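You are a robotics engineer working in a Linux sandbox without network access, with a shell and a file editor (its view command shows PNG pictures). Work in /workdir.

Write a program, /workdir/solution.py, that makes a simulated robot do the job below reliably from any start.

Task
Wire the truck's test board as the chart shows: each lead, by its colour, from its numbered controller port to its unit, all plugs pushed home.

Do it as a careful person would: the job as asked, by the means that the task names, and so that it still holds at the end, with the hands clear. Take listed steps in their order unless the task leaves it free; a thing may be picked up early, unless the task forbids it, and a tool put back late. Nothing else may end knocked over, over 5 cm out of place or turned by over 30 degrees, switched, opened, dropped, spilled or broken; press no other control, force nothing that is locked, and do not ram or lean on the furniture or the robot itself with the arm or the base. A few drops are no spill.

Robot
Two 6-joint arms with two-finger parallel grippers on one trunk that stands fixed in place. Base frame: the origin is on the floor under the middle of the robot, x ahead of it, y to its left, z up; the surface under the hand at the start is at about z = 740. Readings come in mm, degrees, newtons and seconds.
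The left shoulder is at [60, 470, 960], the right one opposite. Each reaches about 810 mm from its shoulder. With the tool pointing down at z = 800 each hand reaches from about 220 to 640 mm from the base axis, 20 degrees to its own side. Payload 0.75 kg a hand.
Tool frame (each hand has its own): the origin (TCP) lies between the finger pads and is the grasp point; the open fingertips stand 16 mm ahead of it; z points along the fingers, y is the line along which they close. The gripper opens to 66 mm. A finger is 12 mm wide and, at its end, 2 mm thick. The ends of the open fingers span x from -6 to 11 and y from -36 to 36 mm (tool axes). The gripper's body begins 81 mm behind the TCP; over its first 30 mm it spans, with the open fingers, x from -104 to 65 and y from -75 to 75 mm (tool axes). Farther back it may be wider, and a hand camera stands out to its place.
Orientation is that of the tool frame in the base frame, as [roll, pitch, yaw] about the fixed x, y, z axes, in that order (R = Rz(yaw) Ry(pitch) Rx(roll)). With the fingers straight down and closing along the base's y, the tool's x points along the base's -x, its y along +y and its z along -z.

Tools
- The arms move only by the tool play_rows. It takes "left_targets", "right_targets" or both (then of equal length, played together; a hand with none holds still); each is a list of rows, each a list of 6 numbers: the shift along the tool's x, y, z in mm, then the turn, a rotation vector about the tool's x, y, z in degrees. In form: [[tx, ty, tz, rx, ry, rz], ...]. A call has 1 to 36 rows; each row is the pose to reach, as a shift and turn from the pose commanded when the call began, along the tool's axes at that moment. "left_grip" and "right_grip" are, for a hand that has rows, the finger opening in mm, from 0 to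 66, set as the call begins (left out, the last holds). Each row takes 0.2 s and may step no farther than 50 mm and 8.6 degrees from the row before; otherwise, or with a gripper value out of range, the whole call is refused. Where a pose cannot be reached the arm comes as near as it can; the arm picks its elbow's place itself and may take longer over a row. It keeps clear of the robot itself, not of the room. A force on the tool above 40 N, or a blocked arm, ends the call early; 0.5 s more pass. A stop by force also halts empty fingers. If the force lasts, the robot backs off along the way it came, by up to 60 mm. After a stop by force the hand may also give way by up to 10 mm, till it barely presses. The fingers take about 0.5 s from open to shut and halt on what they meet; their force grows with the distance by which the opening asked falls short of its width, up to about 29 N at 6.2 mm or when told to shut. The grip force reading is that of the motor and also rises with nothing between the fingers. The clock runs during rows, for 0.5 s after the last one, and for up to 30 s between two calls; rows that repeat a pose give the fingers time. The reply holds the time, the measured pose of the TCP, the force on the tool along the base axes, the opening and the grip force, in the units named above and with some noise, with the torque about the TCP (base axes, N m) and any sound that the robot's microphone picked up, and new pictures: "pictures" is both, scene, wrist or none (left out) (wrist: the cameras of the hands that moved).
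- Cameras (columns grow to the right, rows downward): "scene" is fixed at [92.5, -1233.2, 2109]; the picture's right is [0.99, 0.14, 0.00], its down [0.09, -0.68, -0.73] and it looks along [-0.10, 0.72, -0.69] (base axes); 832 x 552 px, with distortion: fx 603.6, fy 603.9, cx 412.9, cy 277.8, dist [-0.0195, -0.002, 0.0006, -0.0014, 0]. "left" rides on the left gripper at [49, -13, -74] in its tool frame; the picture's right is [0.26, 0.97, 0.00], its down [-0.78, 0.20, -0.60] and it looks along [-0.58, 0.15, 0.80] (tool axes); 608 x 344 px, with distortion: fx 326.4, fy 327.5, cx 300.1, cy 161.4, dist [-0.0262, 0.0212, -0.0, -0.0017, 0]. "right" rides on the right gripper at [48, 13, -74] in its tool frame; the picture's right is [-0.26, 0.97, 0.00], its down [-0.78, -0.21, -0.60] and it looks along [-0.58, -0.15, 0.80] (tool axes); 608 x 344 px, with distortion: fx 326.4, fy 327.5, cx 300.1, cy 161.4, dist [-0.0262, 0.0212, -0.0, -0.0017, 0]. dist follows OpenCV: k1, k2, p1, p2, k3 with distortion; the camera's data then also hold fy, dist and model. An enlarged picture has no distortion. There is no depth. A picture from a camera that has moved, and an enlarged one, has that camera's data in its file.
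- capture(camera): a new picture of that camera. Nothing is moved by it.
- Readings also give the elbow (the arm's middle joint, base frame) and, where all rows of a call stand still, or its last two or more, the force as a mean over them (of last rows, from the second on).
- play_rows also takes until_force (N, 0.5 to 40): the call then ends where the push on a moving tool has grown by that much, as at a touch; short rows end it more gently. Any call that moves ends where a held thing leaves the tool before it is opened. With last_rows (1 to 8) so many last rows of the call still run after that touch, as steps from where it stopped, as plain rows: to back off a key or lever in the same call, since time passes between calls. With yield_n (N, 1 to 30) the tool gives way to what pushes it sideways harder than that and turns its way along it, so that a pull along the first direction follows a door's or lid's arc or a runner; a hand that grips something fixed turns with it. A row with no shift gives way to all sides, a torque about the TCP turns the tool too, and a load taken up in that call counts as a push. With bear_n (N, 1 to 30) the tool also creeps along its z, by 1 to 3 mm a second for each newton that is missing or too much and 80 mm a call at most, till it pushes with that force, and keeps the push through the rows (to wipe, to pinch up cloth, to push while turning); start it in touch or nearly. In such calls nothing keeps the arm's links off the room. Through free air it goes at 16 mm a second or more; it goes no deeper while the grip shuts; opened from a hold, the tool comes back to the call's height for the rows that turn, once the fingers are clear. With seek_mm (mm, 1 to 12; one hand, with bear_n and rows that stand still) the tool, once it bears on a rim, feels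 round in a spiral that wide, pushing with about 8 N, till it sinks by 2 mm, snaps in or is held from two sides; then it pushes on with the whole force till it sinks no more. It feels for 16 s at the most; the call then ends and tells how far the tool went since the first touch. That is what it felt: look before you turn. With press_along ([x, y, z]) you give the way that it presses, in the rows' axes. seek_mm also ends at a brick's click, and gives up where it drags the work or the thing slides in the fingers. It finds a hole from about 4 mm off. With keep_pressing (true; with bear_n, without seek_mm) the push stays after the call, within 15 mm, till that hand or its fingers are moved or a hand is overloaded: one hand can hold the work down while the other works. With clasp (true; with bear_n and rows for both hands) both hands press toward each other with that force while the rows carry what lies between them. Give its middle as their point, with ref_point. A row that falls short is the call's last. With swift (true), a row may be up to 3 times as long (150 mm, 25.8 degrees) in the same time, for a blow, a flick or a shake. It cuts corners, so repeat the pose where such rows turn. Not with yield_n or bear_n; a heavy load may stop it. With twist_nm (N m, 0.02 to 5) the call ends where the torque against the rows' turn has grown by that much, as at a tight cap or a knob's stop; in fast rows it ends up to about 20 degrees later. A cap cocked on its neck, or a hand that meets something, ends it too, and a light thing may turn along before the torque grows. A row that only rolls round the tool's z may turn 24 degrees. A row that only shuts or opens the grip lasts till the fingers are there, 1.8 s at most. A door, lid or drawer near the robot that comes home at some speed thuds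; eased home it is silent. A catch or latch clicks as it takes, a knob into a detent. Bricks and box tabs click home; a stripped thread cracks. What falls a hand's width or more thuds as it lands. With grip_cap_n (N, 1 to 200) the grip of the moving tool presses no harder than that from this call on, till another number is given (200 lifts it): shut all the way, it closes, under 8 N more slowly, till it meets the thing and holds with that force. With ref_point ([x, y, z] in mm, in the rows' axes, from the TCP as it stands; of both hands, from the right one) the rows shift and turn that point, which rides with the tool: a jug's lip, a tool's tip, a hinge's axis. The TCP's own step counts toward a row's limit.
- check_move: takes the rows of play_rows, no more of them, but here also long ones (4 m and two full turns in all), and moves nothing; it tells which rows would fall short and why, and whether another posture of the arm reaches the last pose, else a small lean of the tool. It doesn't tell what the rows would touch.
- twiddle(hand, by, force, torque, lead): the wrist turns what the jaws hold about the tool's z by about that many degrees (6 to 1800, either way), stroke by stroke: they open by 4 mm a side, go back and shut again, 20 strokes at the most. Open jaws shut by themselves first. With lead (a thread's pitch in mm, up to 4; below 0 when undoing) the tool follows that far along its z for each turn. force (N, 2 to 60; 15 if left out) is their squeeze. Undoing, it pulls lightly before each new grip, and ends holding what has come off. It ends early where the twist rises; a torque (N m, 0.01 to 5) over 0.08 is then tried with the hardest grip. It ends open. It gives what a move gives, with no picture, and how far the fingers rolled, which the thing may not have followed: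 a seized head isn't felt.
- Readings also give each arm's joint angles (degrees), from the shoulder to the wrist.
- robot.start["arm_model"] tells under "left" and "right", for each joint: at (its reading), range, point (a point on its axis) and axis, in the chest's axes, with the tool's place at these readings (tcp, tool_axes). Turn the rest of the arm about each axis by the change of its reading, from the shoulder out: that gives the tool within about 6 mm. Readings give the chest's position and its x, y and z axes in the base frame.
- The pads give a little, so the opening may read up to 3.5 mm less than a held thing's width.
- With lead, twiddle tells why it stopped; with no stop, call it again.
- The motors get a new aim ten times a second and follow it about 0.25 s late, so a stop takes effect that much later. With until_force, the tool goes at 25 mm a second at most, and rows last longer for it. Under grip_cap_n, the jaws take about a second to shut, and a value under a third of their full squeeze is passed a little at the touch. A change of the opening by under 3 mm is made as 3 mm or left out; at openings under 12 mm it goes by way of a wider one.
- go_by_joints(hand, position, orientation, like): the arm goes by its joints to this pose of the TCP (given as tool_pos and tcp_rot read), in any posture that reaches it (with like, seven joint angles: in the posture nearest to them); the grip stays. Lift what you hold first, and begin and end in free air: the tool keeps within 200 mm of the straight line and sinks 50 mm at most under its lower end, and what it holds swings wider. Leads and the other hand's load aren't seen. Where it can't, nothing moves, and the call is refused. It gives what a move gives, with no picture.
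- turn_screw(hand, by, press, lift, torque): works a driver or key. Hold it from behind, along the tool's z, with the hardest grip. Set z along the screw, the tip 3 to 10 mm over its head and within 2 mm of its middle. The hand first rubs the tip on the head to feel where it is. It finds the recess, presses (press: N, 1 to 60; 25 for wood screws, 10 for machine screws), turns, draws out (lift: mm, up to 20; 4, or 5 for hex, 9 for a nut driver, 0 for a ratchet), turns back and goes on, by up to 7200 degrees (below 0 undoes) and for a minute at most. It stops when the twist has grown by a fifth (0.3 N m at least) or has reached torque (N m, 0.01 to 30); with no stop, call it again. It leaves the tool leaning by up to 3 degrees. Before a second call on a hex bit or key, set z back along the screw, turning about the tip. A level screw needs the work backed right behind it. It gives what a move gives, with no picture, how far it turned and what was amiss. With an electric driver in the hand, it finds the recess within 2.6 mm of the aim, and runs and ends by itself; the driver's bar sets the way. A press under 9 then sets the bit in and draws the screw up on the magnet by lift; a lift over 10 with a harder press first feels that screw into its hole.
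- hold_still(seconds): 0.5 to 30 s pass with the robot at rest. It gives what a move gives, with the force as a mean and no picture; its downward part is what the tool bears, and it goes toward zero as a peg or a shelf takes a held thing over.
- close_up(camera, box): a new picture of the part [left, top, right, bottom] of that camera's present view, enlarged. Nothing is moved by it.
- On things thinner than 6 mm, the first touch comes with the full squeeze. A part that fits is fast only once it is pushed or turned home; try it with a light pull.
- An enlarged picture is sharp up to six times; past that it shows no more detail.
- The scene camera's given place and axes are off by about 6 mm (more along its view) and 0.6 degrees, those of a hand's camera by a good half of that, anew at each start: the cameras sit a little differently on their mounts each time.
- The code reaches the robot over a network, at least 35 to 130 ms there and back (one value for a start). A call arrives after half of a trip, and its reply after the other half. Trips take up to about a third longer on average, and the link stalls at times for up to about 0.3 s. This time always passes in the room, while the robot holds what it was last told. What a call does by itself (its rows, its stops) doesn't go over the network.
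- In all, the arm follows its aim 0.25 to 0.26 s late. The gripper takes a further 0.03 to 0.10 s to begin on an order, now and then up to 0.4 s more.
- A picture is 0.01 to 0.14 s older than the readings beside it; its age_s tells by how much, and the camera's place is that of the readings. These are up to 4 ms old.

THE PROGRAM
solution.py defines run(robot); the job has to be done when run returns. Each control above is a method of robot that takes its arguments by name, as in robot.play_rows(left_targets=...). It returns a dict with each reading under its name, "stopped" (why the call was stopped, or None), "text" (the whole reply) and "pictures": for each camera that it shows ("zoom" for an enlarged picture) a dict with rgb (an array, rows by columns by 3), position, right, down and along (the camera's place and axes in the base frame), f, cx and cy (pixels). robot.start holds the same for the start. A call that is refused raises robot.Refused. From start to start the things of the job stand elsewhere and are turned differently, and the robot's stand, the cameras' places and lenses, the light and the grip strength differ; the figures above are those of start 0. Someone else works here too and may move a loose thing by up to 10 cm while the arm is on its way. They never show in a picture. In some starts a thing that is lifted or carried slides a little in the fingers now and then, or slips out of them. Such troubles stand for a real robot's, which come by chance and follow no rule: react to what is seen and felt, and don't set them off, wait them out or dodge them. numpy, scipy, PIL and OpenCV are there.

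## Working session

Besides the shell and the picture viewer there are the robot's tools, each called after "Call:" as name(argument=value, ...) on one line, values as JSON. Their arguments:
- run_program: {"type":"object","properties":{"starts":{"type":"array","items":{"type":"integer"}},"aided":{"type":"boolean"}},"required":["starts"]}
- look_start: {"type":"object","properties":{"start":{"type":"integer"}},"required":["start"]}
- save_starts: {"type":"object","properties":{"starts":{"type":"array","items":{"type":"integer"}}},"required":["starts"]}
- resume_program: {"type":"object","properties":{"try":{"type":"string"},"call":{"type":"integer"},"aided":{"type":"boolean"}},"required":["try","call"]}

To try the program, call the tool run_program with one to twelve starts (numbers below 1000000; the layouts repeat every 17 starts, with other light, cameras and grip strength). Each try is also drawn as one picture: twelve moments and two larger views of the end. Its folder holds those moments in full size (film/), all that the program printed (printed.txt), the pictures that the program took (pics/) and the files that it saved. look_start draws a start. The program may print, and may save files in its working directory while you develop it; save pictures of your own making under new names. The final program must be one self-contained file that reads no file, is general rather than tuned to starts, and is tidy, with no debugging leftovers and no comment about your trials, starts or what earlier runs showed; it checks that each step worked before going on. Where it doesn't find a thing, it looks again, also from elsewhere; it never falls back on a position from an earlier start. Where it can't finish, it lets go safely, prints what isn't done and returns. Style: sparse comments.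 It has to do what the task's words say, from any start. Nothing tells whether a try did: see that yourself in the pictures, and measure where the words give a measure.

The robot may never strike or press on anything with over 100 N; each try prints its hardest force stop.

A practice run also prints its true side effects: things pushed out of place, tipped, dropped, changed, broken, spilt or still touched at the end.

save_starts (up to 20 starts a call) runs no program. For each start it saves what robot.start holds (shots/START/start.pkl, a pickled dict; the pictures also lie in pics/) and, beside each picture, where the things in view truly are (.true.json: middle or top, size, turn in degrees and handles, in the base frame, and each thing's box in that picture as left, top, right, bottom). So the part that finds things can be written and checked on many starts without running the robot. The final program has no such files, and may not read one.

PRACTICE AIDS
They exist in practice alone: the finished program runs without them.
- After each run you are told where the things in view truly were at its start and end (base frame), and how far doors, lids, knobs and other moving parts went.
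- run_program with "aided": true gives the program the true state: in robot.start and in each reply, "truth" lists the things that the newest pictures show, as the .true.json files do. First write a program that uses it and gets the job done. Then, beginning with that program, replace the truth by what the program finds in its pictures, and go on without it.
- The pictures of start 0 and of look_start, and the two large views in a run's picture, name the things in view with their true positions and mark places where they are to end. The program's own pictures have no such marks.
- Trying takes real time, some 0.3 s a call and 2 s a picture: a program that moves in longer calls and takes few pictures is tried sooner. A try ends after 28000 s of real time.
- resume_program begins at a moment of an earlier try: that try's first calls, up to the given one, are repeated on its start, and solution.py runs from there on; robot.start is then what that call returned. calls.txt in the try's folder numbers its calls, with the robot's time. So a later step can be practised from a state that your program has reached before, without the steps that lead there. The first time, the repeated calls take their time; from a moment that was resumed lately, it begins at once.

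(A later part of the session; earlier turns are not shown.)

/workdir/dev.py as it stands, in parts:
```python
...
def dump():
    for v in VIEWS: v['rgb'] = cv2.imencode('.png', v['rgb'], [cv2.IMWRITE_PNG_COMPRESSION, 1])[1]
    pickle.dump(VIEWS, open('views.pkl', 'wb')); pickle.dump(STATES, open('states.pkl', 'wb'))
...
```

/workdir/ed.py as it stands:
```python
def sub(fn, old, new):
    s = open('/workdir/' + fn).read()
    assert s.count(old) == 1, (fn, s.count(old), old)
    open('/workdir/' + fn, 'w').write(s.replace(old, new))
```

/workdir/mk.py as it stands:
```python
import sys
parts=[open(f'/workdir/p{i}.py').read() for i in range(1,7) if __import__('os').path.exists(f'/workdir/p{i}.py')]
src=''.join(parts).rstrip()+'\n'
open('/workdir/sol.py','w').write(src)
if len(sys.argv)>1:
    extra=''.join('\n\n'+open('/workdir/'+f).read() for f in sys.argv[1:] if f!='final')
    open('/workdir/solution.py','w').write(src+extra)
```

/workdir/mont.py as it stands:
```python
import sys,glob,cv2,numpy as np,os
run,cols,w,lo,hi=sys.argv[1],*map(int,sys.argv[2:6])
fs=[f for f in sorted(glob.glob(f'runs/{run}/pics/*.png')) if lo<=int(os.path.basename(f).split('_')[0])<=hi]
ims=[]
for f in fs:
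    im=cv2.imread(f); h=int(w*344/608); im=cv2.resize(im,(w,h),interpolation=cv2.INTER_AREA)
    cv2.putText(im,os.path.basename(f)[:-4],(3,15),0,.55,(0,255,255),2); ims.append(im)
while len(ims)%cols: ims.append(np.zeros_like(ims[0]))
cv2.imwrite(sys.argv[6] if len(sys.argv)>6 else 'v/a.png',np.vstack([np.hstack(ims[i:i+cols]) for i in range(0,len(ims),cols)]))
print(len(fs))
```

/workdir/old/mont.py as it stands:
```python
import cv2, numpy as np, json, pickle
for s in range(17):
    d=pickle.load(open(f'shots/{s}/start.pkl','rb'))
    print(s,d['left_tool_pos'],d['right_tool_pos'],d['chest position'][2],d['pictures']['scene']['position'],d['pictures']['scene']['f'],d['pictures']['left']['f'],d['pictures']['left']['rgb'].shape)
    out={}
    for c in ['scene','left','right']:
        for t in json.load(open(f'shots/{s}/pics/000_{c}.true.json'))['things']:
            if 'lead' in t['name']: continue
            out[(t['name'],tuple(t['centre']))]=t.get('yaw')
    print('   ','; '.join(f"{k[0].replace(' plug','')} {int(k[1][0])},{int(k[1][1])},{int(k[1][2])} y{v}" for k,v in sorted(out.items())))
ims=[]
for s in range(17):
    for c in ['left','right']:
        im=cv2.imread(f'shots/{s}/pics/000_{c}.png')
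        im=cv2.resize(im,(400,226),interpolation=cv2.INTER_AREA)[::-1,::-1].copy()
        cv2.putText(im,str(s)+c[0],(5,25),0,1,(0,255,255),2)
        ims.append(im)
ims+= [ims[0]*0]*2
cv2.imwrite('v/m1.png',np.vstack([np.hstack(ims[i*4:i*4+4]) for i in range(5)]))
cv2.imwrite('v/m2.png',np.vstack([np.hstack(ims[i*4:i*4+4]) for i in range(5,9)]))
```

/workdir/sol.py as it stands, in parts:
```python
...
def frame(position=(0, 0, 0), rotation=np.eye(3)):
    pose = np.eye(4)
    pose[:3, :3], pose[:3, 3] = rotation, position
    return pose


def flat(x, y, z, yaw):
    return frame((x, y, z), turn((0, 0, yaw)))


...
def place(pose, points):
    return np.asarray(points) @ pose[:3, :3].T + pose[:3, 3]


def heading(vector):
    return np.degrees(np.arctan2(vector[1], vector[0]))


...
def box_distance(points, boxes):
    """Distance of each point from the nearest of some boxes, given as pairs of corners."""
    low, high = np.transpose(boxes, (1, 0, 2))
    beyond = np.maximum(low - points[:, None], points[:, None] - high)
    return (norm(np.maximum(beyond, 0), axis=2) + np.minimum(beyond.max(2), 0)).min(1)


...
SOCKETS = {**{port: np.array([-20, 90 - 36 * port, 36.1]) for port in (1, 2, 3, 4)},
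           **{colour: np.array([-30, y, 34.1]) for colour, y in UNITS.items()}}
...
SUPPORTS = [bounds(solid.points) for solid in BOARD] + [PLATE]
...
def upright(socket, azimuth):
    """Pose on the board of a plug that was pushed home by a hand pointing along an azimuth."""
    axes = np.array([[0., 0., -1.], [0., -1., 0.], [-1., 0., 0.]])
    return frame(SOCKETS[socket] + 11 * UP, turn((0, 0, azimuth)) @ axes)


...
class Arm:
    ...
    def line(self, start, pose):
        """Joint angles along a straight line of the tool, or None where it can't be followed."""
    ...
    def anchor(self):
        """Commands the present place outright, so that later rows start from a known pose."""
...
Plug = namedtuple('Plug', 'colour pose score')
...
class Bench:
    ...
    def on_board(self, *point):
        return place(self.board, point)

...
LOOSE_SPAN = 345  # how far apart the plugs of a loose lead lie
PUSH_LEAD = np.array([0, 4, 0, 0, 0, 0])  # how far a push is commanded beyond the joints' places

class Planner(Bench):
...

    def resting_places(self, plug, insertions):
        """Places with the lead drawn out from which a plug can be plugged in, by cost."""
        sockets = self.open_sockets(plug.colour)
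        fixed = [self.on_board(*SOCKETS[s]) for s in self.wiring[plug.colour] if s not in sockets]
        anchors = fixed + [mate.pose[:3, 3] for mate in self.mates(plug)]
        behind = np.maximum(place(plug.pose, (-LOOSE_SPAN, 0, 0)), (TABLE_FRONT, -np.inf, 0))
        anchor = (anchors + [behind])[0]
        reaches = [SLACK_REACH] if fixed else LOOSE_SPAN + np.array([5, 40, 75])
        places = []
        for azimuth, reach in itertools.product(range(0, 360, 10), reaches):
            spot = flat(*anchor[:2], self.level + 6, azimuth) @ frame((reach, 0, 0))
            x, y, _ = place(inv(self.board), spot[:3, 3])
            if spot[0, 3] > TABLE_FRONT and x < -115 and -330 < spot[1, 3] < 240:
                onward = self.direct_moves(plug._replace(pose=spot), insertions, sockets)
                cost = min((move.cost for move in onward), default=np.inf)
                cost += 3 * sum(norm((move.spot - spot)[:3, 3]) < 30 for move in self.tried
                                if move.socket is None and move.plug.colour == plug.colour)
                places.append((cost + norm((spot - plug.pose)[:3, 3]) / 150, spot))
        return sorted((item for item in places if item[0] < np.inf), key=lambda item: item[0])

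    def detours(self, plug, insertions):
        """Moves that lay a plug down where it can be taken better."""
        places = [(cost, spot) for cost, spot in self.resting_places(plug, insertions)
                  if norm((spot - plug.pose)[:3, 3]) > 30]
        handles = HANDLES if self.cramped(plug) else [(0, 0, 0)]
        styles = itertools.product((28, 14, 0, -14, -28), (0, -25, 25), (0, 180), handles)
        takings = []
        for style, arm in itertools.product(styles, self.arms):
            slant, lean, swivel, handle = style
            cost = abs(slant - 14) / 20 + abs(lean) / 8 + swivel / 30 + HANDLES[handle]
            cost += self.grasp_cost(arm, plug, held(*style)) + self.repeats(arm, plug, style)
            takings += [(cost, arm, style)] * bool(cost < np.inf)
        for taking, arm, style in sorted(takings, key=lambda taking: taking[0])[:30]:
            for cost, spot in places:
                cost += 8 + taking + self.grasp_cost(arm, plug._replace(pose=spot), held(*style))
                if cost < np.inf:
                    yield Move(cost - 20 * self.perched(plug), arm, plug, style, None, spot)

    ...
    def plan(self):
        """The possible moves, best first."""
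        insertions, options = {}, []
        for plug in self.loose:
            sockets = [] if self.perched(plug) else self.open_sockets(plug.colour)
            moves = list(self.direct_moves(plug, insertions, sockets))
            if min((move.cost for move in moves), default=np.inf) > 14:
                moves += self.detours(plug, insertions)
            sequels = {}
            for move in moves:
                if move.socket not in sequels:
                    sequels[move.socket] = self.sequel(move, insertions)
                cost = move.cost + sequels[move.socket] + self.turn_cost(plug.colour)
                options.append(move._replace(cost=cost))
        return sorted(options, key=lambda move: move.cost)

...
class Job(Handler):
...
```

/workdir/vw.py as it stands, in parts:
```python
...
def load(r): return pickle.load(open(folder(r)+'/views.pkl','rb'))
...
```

View /workdir/v/a.png

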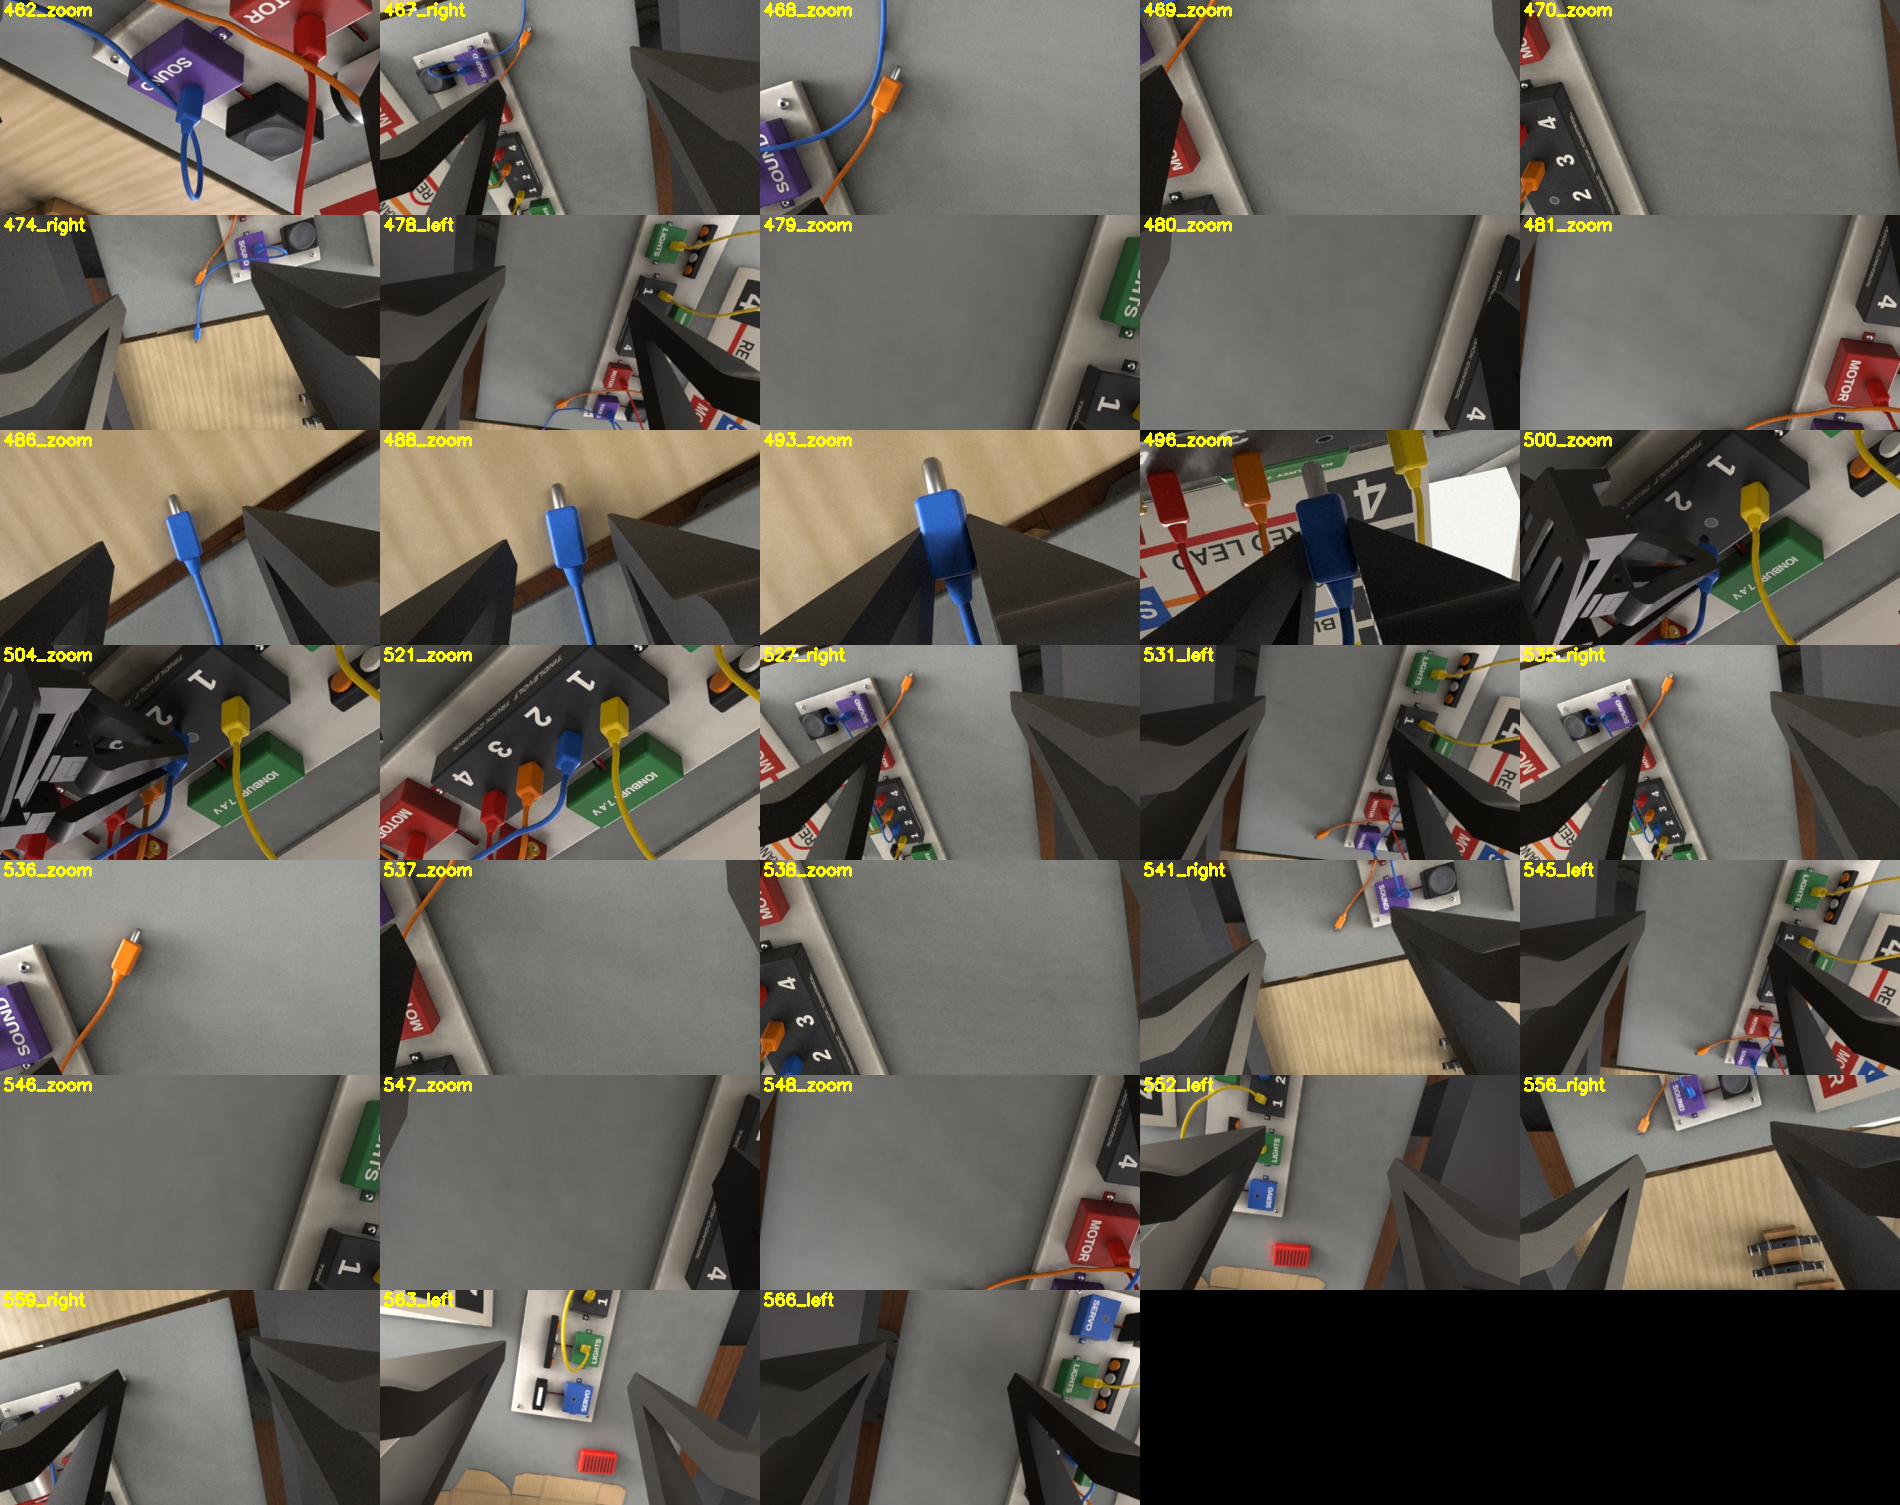

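```bash
cd /workdir && python mont.py 040_start20411 4 470 477 515; python - <<'E'
import json,glob,os
for f in sorted(glob.glob('runs/040_start20411/pics/*.json')):
    n=int(os.path.basename(f).split('_')[0])
    if 477<=n<=512:
        d=json.load(open(f)); print(os.path.basename(f), [round(x) for x in d['position']])
E
ls runs/040_start20411/film
```

```text
9
477_zoom.json [362, 21, 978]
482_right.json [310, -176, 1088]
486_right.json [425, -156, 1133]
489_zoom.json [473, -348, 888]
491_zoom.json [463, -357, 856]
502_right.json [308, -175, 1089]
508_zoom.json [305, 32, 898]
510_zoom.json [300, 31, 865]
00_0s.png
01_40s.png
02_78s.png
03_125s.png
04_180s.png
05_255s.png
06_317s.png
07_447s.png
08_618s.png
09_764s.png
10_898s.png
11_1043s.png
```

View /workdir/v/a.png

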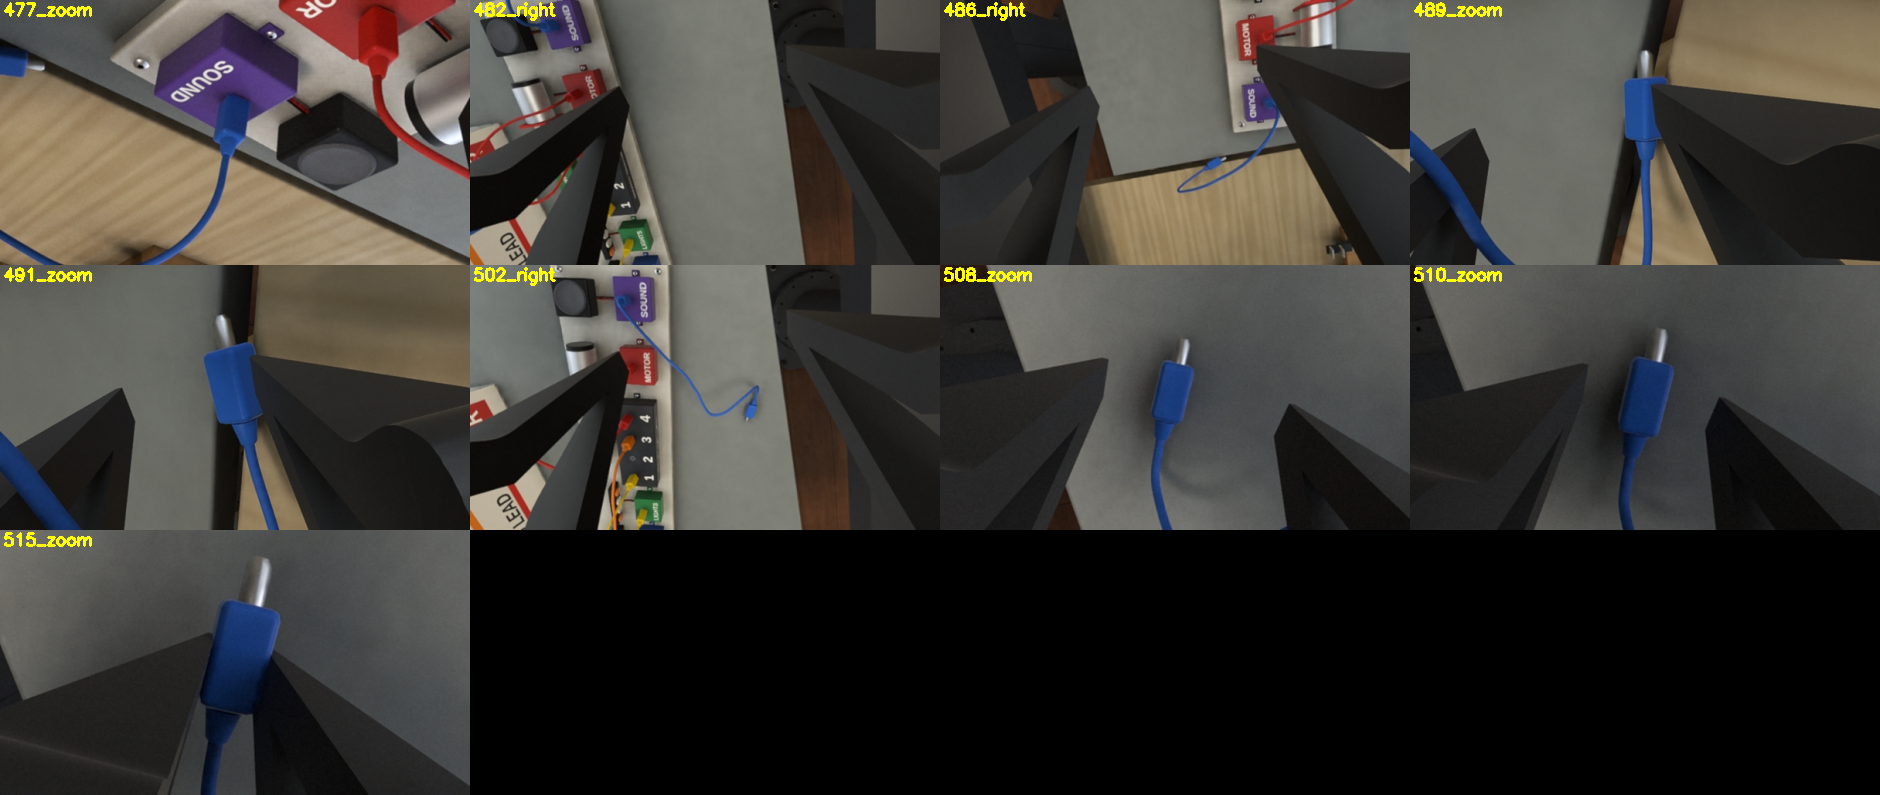

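```bash
cd /workdir && nproc && cat > cov.py <<'E'
import pickle, json, glob, sys, time, numpy as np
from multiprocessing import Pool
exec(open(sys.argv[1] if len(sys.argv)>1 else '/workdir/sol.py').read())
class R:
    start=pickle.load(open('/workdir/shots/4/start.pkl','rb'))
    class Refused(Exception): pass
BOARDS=[]
for s in range(17):
    for f in glob.glob(f'/workdir/shots/{s}/**/*.true.json',recursive=True):
        T=json.load(open(f)); T=T if isinstance(T,list) else T.get('things',T)
        b=[t for t in T if t['name']=='test board']
        if b:
            b=b[0]; BOARDS.append((s,b['centre'][0],b['centre'][1],b.get('turn',b.get('yaw',b.get('turned')))+90)); break
W={'yellow':(1,'green'),'blue':(2,'purple'),'orange':(3,'blue'),'red':(4,'red')}
def mk(b,colour,fixed,rng=None):
    job=Job(R()); job.board=flat(b[1],b[2],740,b[3]); job.wiring=W
    if rng is not None:
        for a in job.arms: a.offsets=rng.normal(size=6)*(.7,.7,.7,1.5,1.5,2)
    job.seated={s:Plug(c,upright(s,0),1) for c in W for s in W[c] if c!=colour or s==fixed}
    return job
def case(seed):
    rng=np.random.default_rng(seed)
    b=BOARDS[rng.integers(len(BOARDS))]; colour=list(W)[rng.integers(4)]; fixed=W[colour][rng.integers(2)]
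    job=mk(b,colour,fixed,rng); a=job.on_board(*SOCKETS[fixed])
    while True:
        az=rng.uniform(70,290); d=rng.uniform(120,300)
        pose=flat(a[0]+d*np.cos(np.radians(az)),a[1]+d*np.sin(np.radians(az)),746,az+rng.normal()*35)
        if pose[0,3]>215 and box_distance(place(inv(job.board),[pose[:3,3]]),SUPPORTS)[0]>24 and place(inv(job.board),pose[:3,3])[0]<60: break
    first=pose; hops=0; t=time.process_time(); worst=0
    while hops<5:
        job.loose=[Plug(colour,pose,1)]; t0=time.process_time(); m=job.plan(); worst=max(worst,time.process_time()-t0)
        if not m: hops=-1-hops; break
        if m[0].socket is not None: break
        job.tried.append(m[0]); pose=m[0].spot; hops+=1
    return seed,b[0],colour,fixed,first[:2,3].round().tolist(),round(heading(first[:,0])),hops,round(worst,1)
if __name__=='__main__':
    from collections import Counter
    with Pool(4) as p: out=p.map(case,range(int(sys.argv[2]) if len(sys.argv)>2 else 400),chunksize=5)
    print(len(BOARDS),Counter(o[6] for o in out),'worst time',max(o[7] for o in out))
    bad=[o for o in out if o[6]<0 or o[6]>=5]
    print(Counter((o[2],o[3]) for o in bad))
    for o in bad[:40]: print(o)
    pickle.dump(out,open('cov.pkl','wb'))
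E
python - <<'E'
import json,glob
f=glob.glob('/workdir/shots/4/**/*.true.json',recursive=True)[0]; T=json.load(open(f)); print(type(T), [t for t in (T if isinstance(T,list) else T.get('things')) if 'board' in t['name']][:1])
E
OMP_NUM_THREADS=1 timeout 550 python cov.py sol.py 400
```

```text
2
<class 'dict'> [{'name': 'test board', 'centre': [501.0, 75.0, 768.0], 'size': [520.0, 150.0, 55.0], 'yaw': -87.0, 'tilt': 0, 'foot_top_z': [740.0, 795.0], 'box': [562, 278, 667, 369]}]
17 Counter({0: 294, 1: 105, -1: 1}) worst time 0.6
Counter({('orange', 3): 1})
(121, 4, 'orange', 3, [408.0, -159.0], 173, -1, 0.1)
```

```bash
cd /workdir && sed -i 's/az+rng.normal()\*35/az+rng.normal()*(35,90)[seed%2]/' cov.py && OMP_NUM_THREADS=1 timeout 560 python cov.py sol.py 3000; cat > t10.py <<'E'
import sys; sys.argv=['x','sol.py']
exec(open('cov.py').read().split("if __name__")[0])
b=[b for b in BOARDS if b[0]==4][0]
job=mk(b,'orange',3); plug=Plug('orange',flat(380,-166,746,-133),1); job.loose=[plug]
print('plan',len(job.plan()))
for c,s in job.resting_places(plug,{}): print(round(c,1),s[:2,3].round(),round(heading(s[:,0])))
E
python t10.py
```

```text
17 Counter({0: 2232, 1: 744, -1: 22, 2: 2}) worst time 0.7
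Counter({('orange', 3): 15, ('blue', 2): 3, ('blue', 'purple'): 2, ('yellow', 'green'): 1, ('yellow', 1): 1})
(121, 4, 'orange', 3, [408.0, -159.0], 51, -1, 0.1)
(145, 8, 'orange', 3, [282.0, -79.0], 28, -1, 0.1)
(321, 6, 'orange', 3, [479.0, -248.0], -63, -1, 0.1)
(408, 6, 'orange', 3, [432.0, -161.0], -84, -1, 0.1)
(428, 4, 'orange', 3, [551.0, -231.0], -110, -1, 0.1)
(447, 8, 'orange', 3, [395.0, -191.0], -99, -1, 0.1)
(665, 14, 'blue', 2, [478.0, 279.0], -2, -1, 0.1)
(831, 2, 'orange', 3, [324.0, -229.0], -65, -1, 0.1)
(958, 6, 'orange', 3, [580.0, -238.0], -62, -1, 0.1)
(1108, 14, 'blue', 2, [411.0, 279.0], 57, -1, 0.2)
(1470, 4, 'orange', 3, [324.0, -185.0], -74, -1, 0.1)
(1609, 7, 'blue', 'purple', [254.0, -204.0], 95, -1, 0.1)
(1880, 2, 'orange', 3, [470.0, -256.0], -89, -1, 0.1)
(1953, 14, 'yellow', 'green', [221.0, 242.0], -106, -1, 0.2)
(2024, 4, 'orange', 3, [389.0, -152.0], -141, -1, 0.1)
(2205, 15, 'blue', 'purple', [216.0, -208.0], 103, -1, 0.1)
(2269, 6, 'yellow', 1, [290.0, -72.0], 171, -1, 0.1)
(2355, 4, 'orange', 3, [574.0, -226.0], -64, -1, 0.1)
(2477, 2, 'orange', 3, [295.0, -188.0], 176, -1, 0.1)
(2590, 2, 'orange', 3, [495.0, -254.0], -129, -1, 0.1)
(2717, 4, 'orange', 3, [224.0, -89.0], 53, -1, 0.1)
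(2754, 14, 'blue', 2, [418.0, 275.0], 70, -1, 0.2)
plan 0
3.3 [275. 230.] 140
```

```bash
cd /workdir && python - <<'E'
from ed import sub
sub('p6.py','''    def resting_places(self, plug, insertions):
        """Places with the lead drawn out from which a plug can be plugged in, by cost."""
''','''    def resting_places(self, plug, insertions, bends=STRAIGHT):
        """Places on the table from which a plug can be plugged in, by cost."""
''')
sub('p6.py','''        for azimuth, reach in itertools.product(range(0, 360, 10), reaches):
            spot = flat(*anchor[:2], self.level + 6, azimuth) @ frame((reach, 0, 0))
''','''        for azimuth, reach, (slack, skew) in itertools.product(range(0, 360, 10), reaches, bends):
            spot = flat(*anchor[:2], self.level + 6, azimuth) @ flat(reach - slack, 0, 0, skew)
''')
sub('p6.py','''                places.append((cost + norm((spot - plug.pose)[:3, 3]) / 150, spot))
''','''                cost += slack / 25 + abs(skew) / 12 + norm((spot - plug.pose)[:3, 3]) / 150
                places.append((cost, spot))
''')
sub('p6.py','''    def detours(self, plug, insertions):
        """Moves that lay a plug down where it can be taken better."""
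        places = [(cost, spot) for cost, spot in self.resting_places(plug, insertions)
''','''    def detours(self, plug, insertions, bends):
        """Moves that lay a plug down where it can be taken better."""
        places = [(cost, spot) for cost, spot in self.resting_places(plug, insertions, bends)
''')
sub('p6.py','''                moves += self.detours(plug, insertions)
''','''                moves += self.detours(plug, insertions, STRAIGHT)
            moves = moves or list(self.detours(plug, insertions, CURVED))
''')
sub('p6.py','''PUSH_LEAD =''','''# How a lead may be laid down: the slack left in it, and the turn of its plug from its line.
STRAIGHT = [(0, 0)]
CURVED = list(itertools.product((0, 45, 90), (0, -25, 25, -50, 50)))
PUSH_LEAD =''')
E
cat > e9.py <<'E'
def run(robot):
    print([t for t in robot.start.get('truth', []) if 'board' in t['name'] or 'blue' in t['name']])
    r = robot.capture(camera='scene')
    print([(t['name'], t['centre'], t['yaw']) for t in r['truth'] if 'board' in t['name'] or 'blue' in t['name']])
    robot.close_up(camera='scene', box=[500, 250, 780, 436])
    robot.capture(camera='right')
    robot.capture(camera='left')
E
python mk.py e9.py; awk 'length>100' sol.py; OMP_NUM_THREADS=1 timeout 560 python cov.py sol.py 3000; cat >> t10.py <<'E'
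for m in job.plan()[:6]: print(round(m.cost,1),m.arm.name,m.style,m.spot[:2,3].round(),round(heading(m.spot[:,0])))
E
python t10.py
```

```text
17 Counter({0: 2232, 1: 766, 2: 2}) worst time 3.7
Counter()
plan 566
3.3 [275. 230.] 140
-12.6 right (0, 0, 0, (0, 0, 0)) [271. -21.] -160
-12.5 right (0, 0, 0, (0, 0, 0)) [260.  17.] -170
-12.5 right (0, 0, 0, (0, 0, 0)) [ 275. -118.] -115
-12.3 right (14, 0, 0, (0, 0, 0)) [271. -21.] -160
-12.2 right (14, 0, 0, (0, 0, 0)) [ 275. -118.] -115
-11.9 right (-14, 0, 0, (0, 0, 0)) [271. -21.] -160
```

Call:
resume_program(try="040_start20411", call=445, aided=true)

```text
start 20411: the program crashed; ended at 874 s after 1 calls; force stops 0; side effects: tw blue lead b is still touched; tw blue lead is still touched; picture: runs/041_start20411/film.png
truly, at the start (base frame, mm): orange lead middle [341.0, -35.0, 743.0]; orange plug middle [343.0, 138.0, 746.0], turned -81.0 degrees; orange plug middle [338.0, -207.0, 746.0], turned -110.0 degrees; yellow lead middle [306.0, -55.0, 743.0]; yellow plug middle [307.0, 118.0, 746.0], turned -80.0 degrees; yellow plug middle [304.0, -228.0, 746.0], turned -110.0 degrees; red lead middle [437.0, 43.0, 743.0]; red plug middle [409.0, 209.0, 746.0], turned -81.0 degrees; red plug middle [391.0, -112.0, 749.0], turned 16.0 degrees; blue lead middle [386.0, -54.0, 743.0]; blue plug middle [384.0, 117.0, 746.0], turned -65.0 degrees; blue plug middle [412.0, -224.0, 746.0], turned -103.0 degrees; test board middle [554.0, -9.0, 768.0], turned -94.0 degrees; printed battery cover middle [430.0, 360.0, 749.0], turned -85.0 degrees; spares box right front ear middle [375.0, 437.0, 741.0], turned to -0.0 degrees (shut 90.0, open 0.0); leaf spring middle [630.0, -474.0, 767.0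], turned -90.0 degrees
truly, at the end (base frame, mm): orange lead middle [514.0, 121.0, 852.0]; orange plug middle [538.0, 231.0, 785.0], turned 70.0 degrees; orange plug middle [485.0, 3.0, 786.0], turned 179.0 degrees; yellow lead middle [530.0, 135.0, 867.0]; yellow plug middle [515.0, 149.0, 785.0], turned 58.0 degrees; yellow plug middle [505.0, 72.0, 787.0], turned -170.0 degrees; red lead middle [505.0, -65.0, 846.0]; red plug middle [476.0, -31.0, 787.0], turned -40.0 degrees; blue lead middle [350.0, -100.0, 837.0]; blue plug middle [422.0, -183.0, 785.0], turned -3.0 degrees; blue plug middle [286.0, -99.0, 799.0], turned -118.0 degrees; test board middle [508.0, 16.0, 768.0], turned -106.0 degrees; spares box right front ear middle [375.0, 437.0, 741.0], turned to -0.0 degrees (shut 90.0, open 0.0); spares box inner wall middle [316.0, 550.0, 741.0], turned to -0.0 degrees (shut 90.0, open 0.0); spares box wall top middle [345.0, 550.0, 741.0], turned to -0.0 degrees (shut 90.0, open 0.0); spares box front wall middle [375.0, 550.0, 741.0], turned to -0.0 degrees (shut 90.0, open 0.0)
truly, parts that move: spares box right front ear turns from 90 (shut) to 0 (open) degrees: -0 at the start, -0 to -0 on the way, -0 at the end; spares box right side turns from 90 (shut) to 0 (open) degrees: -0 at the start, -0 to -0 on the way, -0 at the end; spares box right back ear turns from 90 (shut) to 0 (open) degrees: 0 at the start, 0 to 0 on the way, 0 at the end; spares box inner wall turns from 90 (shut) to 0 (open) degrees: -0 at the start, -0 to -0 on the way, -0 at the end; spares box wall top turns from 90 (shut) to 0 (open) degrees: -0 at the start, -0 to -0 on the way, -0 at the end; spares box front wall turns from 90 (shut) to 0 (open) degrees: -0 at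 the start, -0 to -0 on the way, -0 at the end
[{'name': 'blue lead', 'centre': [351.0, -100.0, 837.0], 'corners': [[301.0, -108.0, 802.0], [420.0, -181.0, 803.0], [420.0, -181.0, 803.0], [325.0, -40.0, 863.0]], 'top_z': 867.0}, {'name': 'blue plug', 'centre': [422.0, -183.0, 785.0], 'size': [12.0, 12.0, 40.0], 'yaw': -2.0, 'tilt': 6, 'foot_top_z': [765.0, 806.0]}, {'name': 'blue plug', 'centre': [286.0, -99.0, 799.0], 'size': [12.0, 12.0, 40.0], 'yaw': -118.0, 'tilt': 80, 'foot_top_z': [789.0, 809.0]}, {'name': 'test board', 'centre': [508.0, 16.0, 768.0], 'size': [520.0, 150.0, 55.0], 'yaw': -105.0, 'tilt': 0, 'foot_top_z': [740.0, 796.0]}]
Traceback (most recent call last):
  File "solution.py", line 1728, in run
    print([(t['name'], t['centre'], t['yaw']) for t in r['truth'] if 'board' in t['name'] or 'blue' in t['name']])
                                    ~^^^^^^^
KeyError: 'yaw'
```

```bash
cd /workdir && ls && python mk.py final && wc -l solution.py && awk 'length>100' solution.py | wc -l && ls runs | tail -20
```

```text
an.sh
ba0.py
ba1.py
cal.py
cases.pkl
cov.pkl
cov.py
dev.py
dev2.py
dev3.py
e1.py
e2.py
e3.py
e4.py
e5.py
e6.py
e7.py
e8.py
e9.py
ed.py
ed1.py
grid.py
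lg.sh
lib0.py
lib1.py
log.txt
mk.py
mont.py
off.py
old
p1.py
p2.py
p3.py
p4.py
p5.py
p6.py
pics
pinch
plot.py
runs
shots
sol.py
solution.py
start0
t.py
t1.py
t10.py
t2.py
t3.py
t4.py
t5.py
t6.py
t7.pkl
t7.py
t8.py
t9.py
v
vw.py
1722 solution.py
0
036_start77
036_start78
036_start79
036_start88
037_start105
038_start105
039_start105
040_start122
040_start20411
040_start5107
040_start777772
040_start81
040_start82
040_start83
040_start84
040_start89
040_start91
040_start95
040_start97
041_start20411
```

```bash
cd /workdir && cat p5.py
```

```text
# ---------------------------------------------------------------- the bench: what stands where

Sighting = namedtuple('Sighting', 'arm read camera whiten')
STAND = ((-200, -600, 0), (178, 600, 860))
# For the left hand: y of the target on the board, the hand's azimuth and tilt, and the distance.
BOARD_LOOKS = ((40, -70, 10, 330), (110, -90, -25, 330), (60, -10, 30, 280), (150, 0, 0, 280),
               (110, 90, -25, 330))


def whitening(covariance, floor):
    return np.linalg.cholesky(inv(covariance + np.diag(np.square(floor)))).T


def stand_room(spheres):
    """Distance of some spheres from the robot's stand."""
    return (box_distance(spheres[:, :3], [STAND]) - spheres[:, 3]).min()


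def apart(plug, other):
    return norm((plug.pose - other.pose)[:3, 3])


def coincide(plug, other):
    return plug.colour == other.colour and apart(plug, other) < 15


class Bench:
    """Keeps the places of the board and the plugs, and moves the hands about to look at them."""

    def __init__(self, robot):
        self.link = Link(robot)
        self.arms = [Arm(self.link, 'left'), Arm(self.link, 'right')]
        self.board, self.level = None, 740.
        self.seated = {}  # socket: Plug, its pose in the board frame
        self.loose, self.missed, self.cables, self.crossings = [], [], {}, []

    def other(self, arm):
        return self.arms[arm is self.arms[0]]

    def boxes(self):
        """What stands on and behind the board, in its frame."""
        plugs = [bounds(place(plug.pose, np.vstack([BODY, BOOT]))) for plug in self.seated.values()]
        return SUPPORTS + plugs + [BACK_ROW, CHART_ROOM]

    def arm_room(self, arm, spheres):
        """Distance of an arm's spheres from the other arm and from the trunk."""
        other = self.other(arm)
        theirs = other.spheres(other.q, other.gap)
        gaps = norm(spheres[:, None, :3] - theirs[:, :3], axis=2) - spheres[:, 3:] - theirs[:, 3]
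        return min(gaps.min(), (norm(spheres[:, :2], axis=1) - spheres[:, 3]).min() - 110)

    def board_room(self, spheres):
        local = place(inv(self.board), spheres[:, :3])
        return (box_distance(local, self.boxes()) - spheres[:, 3]).min()

    def air_room(self, arm, q):
        """How far an arm keeps from the space that the leads, the chart and the other arm need."""
        spheres = arm.spheres(q, arm.gap)
        room = min((spheres[:, 2] - spheres[:, 3]).min() - self.level - 130,
                   self.arm_room(arm, spheres) - 35)
        if self.board is not None:
            arches = ((-120, -260, 0), (60, 260, 170 if self.seated else 90))
            local = place(inv(self.board), spheres[:, :3])
            room = min(room, (box_distance(local, [arches, CHART_ROOM]) - spheres[:, 3]).min())
        return room

    def travel(self, arm, q, grip=None):
        """Takes an empty hand through free air. True if it arrived."""
        least = min(0, self.air_room(arm, arm.q), self.air_room(arm, q)) - 5
        for rise in (None, 0, 60, 120):
            path = np.linspace(arm.q, q, 17) if rise is None else arm.swing(arm.q, q, rise)
            if all(self.air_room(arm, at) > least and arm.strain(at) < np.inf for at in path[1:]):
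                return arm.follow(path, grip, pace=28)
        return False

    def park(self, arm):
        q = arm.inverse(frame((320, 450 * arm.side, self.level + 290), pointing(0, 10)))
        if np.abs(q - arm.q).max() > 5:
            if not self.travel(arm, q, 66):
                arm.move(shifted(arm.pose, (-30, 60 * arm.side, 40)))
                self.travel(arm, q, 66)
            arm.anchor()

    def face(self, arm, target, azimuth, tilt, distance, cost=lambda q: 0):
        """Turns the camera to a target, from as near the wished direction as the arm can."""
        options = []
        for a, t, d in itertools.product((0, -1, 1, -2, 2), (0, -1, 1, 2, 3), (0, -1, 1, 2, 3)):
            q = arm.aimed(target, azimuth + 15 * a, tilt + 10 * t, distance + 50 * d)
            if arm.strain(q) < np.inf:
                options.append(((abs(a) + abs(t) + abs(d)) / 2 + arm.strain(q) + cost(q), q))
        options.sort(key=lambda option: option[0])
        clear = (q for _, q in options if self.air_room(arm, q) > 0)
        return any(self.travel(arm, q, 66) for q in itertools.islice(clear, 8))

    def on_board(self, *point):
        return place(self.board, point)

    def free_sockets(self):
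        return [socket for socket in SOCKETS if socket not in self.seated]

    def calibrate(self):
        """Finds the board, and from its pictures the joints' offsets and the cameras' mounts."""
        self.board, sightings, fingers = None, [], {}
        pairs = {arm: [] for arm in self.arms}

        def sight(arm):
            view, read = arm.view(), arm.q - arm.offsets
            arm.grip(34)
            pairs[arm].append((view, arm.view()))
            fit = fit_fingers(pairs[arm], arm.given_mount)
            if fit.count > 90:
                fingers[arm] = fit
            known = any(sighting.arm is arm for sighting in sightings)
            fit = find_board(view, self.level, self.board if known else None, self.free_sockets())
            if fit:
                sightings.append(Sighting(arm, read, inv(fit.pose) @ view.pose,
                                          whitening(4 * fit.covariance, [.6] * 3 + [.12] * 3)))
                self.adjust(sightings, fingers)
            return fit

        for arm in self.arms:
            self.park(self.other(arm))
            s = arm.side
            for x, y in ((520, 0), (520, 200 * s), (380, 0), (520, -200 * s), (640, 100 * s)):
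                if self.face(arm, (x, y, self.level), -60 * s, 10, 470) and sight(arm):
                    break
            if self.board is None:
                continue
            for y, azimuth, tilt, distance in BOARD_LOOKS:
                if self.face(arm, self.on_board(-30, y * s, 30), azimuth * s, tilt, distance):
                    sight(arm)
        if any(sum(sighting.arm is arm for sighting in sightings) < 3 for arm in self.arms):
            return False
        return len(fingers) == 2 and self.adjust(sightings, fingers) < 3

    def adjust(self, sightings, fingers):
        """Fits both arms and the board to all sightings. Gives the worst sighting's misfit."""
        first = sightings[0]
        seen = first.arm.forward(first.read) @ first.arm.given_mount @ inv(first.camera)
        rough = flat(seen[0, 3], seen[1, 3], 740, heading(seen[:, 0]))

        def residuals(x):
            board, own = rough @ flat(*x[24:]), dict(zip(self.arms, x[:24].reshape(2, 12)))
            misses = [whiten @ difference(board @ camera, arm.forward(read + own[arm][:6])
                                          @ arm.given_mount @ nudge(own[arm][6:]))
                      for arm, read, camera, whiten in sightings]
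            misses += [whitening(4 * fit.covariance, [.1] * 3 + [.02] * 3) @ (own[arm][6:] - fit.x)
                       for arm, fit in fingers.items()]
            return np.concatenate(misses)

        sigma = [1.5, 1.5, 1.5, 3, 3, 4, 3, 3, 6, .4, .4, .4] * 2 + [100, 100, 2, 20]
        x, _ = estimate(residuals, sigma, rounds=3, outlier=1e4)
        x, _ = estimate(residuals, sigma, x, rounds=3, outlier=3)
        for arm, own in zip(self.arms, x[:24].reshape(2, 12)):
            arm.offsets, arm.mount = own[:6], arm.given_mount @ nudge(own[6:])
        self.board = rough @ flat(*x[24:])
        self.level = self.board[2, 3]
        return np.sqrt(np.mean(residuals(x).reshape(-1, 6) ** 2, axis=1)).max()

    def read_chart(self):
        """The wiring on which two pictures of the chart agree."""
        readings = []
        for distance, y in itertools.product((520, 440), (-70, 0, -140, -210, 70, -280, 140)):
            for arm in reversed(self.arms):
                self.park(self.other(arm))
                if self.face(arm, self.on_board(230, y, 150), -15 * arm.side, 35, distance):
                    wiring = read_chart(arm.view(), self.board)
                    if wiring and wiring in readings:
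                        return wiring
                    readings.append(wiring)
        return None

    def track_board(self, view):
        """Finds the board in a picture and takes over its place if it has moved."""
        fit = find_board(view, self.level, self.board, self.free_sockets())
        if fit and fit.count > 90:
            near = place(inv(self.board), view.on_level(view.centre, self.level + 30))
            near = np.clip(near, (-50, -220, 30), (0, 220, 30))
            if norm((place(fit.pose, near) - place(self.board, near))[:2]) > 6:
                self.board = shifted(levelled(fit.pose), (self.level - fit.pose[2, 3]) * UP)
        return fit

    def hidden(self):
        return [place(self.board, block(*box)) for box in self.boxes()]

    def perched(self, plug):
        return plug.pose[2, 3] > self.level + 12

    def cramped(self, plug):
        return self.perched(plug) or cramped(plug.pose[:3, 3], self.board)

    def alike(self, colour):
        """Shapes around the things on the board that have a lead's colour."""
        boxes = [bounds(solid.points, 3) for solid in BOARD if solid.colour == colour]
        boxes += [bounds(place(plug.pose, BODY), 4)
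                  for plug in self.seated.values() if plug.colour == colour]
        boxes += [BACK_ROW] * (colour in ('red', 'orange'))
        return [place(self.board, block(*box)) for box in boxes]

    def plugs_in(self, view, colour):
        return find_plugs(view, colour, self.board, self.alike(colour))

    def other_leads(self, view, colour):
        """Pixels of the leads that have another colour."""
        masks = [view.masks[other] & (view.paint(self.alike(other)) == 0)
                 for other in LEAD_COLOURS if other != colour]
        return ~opened(~opened(np.any(masks, axis=0), 5), 3)

    def table_looks(self):
        """Rounds of looks for the left hand: x and y of the target, azimuth, tilt and distance."""
        back = self.board[0, 3]
        middle = (back + 180) / 2
        return [[(middle, 40, -90, -15, 380), (middle, 230, 90, -25, 400)],
                [(middle + 130, 280, 90, -25, 380), (middle - 60, 140, -90, -25, 300)],
                [(back - 90, 40, 0, -10, 300), (back - 90, 190, 0, -10, 300),
                 (back, 120, -45, -15, 330)],
                [(middle + 60, 120, 0, -10, 300), (middle, 450, 90, -20, 380)]]

    def survey(self, wanted, side=1):
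        """Looks for loose plugs, first from one side, till it has so many of each colour."""
        found, self.crossings = [], []
        self.cables = {colour: np.zeros((0, 3)) for colour in LEAD_COLOURS}
        piled = sum(count > 0 for count in wanted.values()) > 1
        rounds = self.table_looks()
        for looks, arm in itertools.product(rounds, self.arms[::side]):
            self.park(self.other(arm))
            for look in looks:
                (x, y, azimuth, tilt, distance), s = look, arm.side
                if not self.face(arm, (x, y * s, self.level), azimuth * s, tilt, distance):
                    continue
                views = [arm.view()]
                self.track_board(views[0])
                for along in (150, 50, -50) if piled and look == rounds[0][0] else ():
                    views.append(arm.view((x, along * s, self.level), 2.5))
                    self.crossings += find_crossings(views[-1], self.hidden())
                for view, colour in itertools.product(views, filter(self.lacks, LEAD_COLOURS)):
                    found += self.plugs_in(view, colour)
                    points = cable_points(view, colour, self.level, self.hidden())
                    self.cables[colour] = np.vstack([self.cables[colour], points])
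                self.loose = self.likeliest(found)
                if all(sum(plug.colour == colour for plug in self.loose) >= count
                       for colour, count in wanted.items()) and (not piled or s != side):
                    return

    def lacks(self, colour):
        """How many of a lead's plugs are still loose."""
        return 2 - sum(plug.colour == colour for plug in self.seated.values())

    def likeliest(self, found):
        """Of the plugs seen, the best ones that the leads can account for."""
        fixed = [plug._replace(pose=self.board @ plug.pose) for plug in self.seated.values()]
        loose = []
        for plug in sorted(found, key=lambda plug: -plug.score):
            spans = [apart(plug, other) for other in fixed + loose if other.colour == plug.colour]
            if (len(spans) < 2 and all(20 < span < LEAD_LENGTH for span in spans)
                    and sum(coincide(plug, other) for other in self.missed) < 3):
                loose.append(plug._replace(pose=levelled(plug.pose)))
        return loose
```

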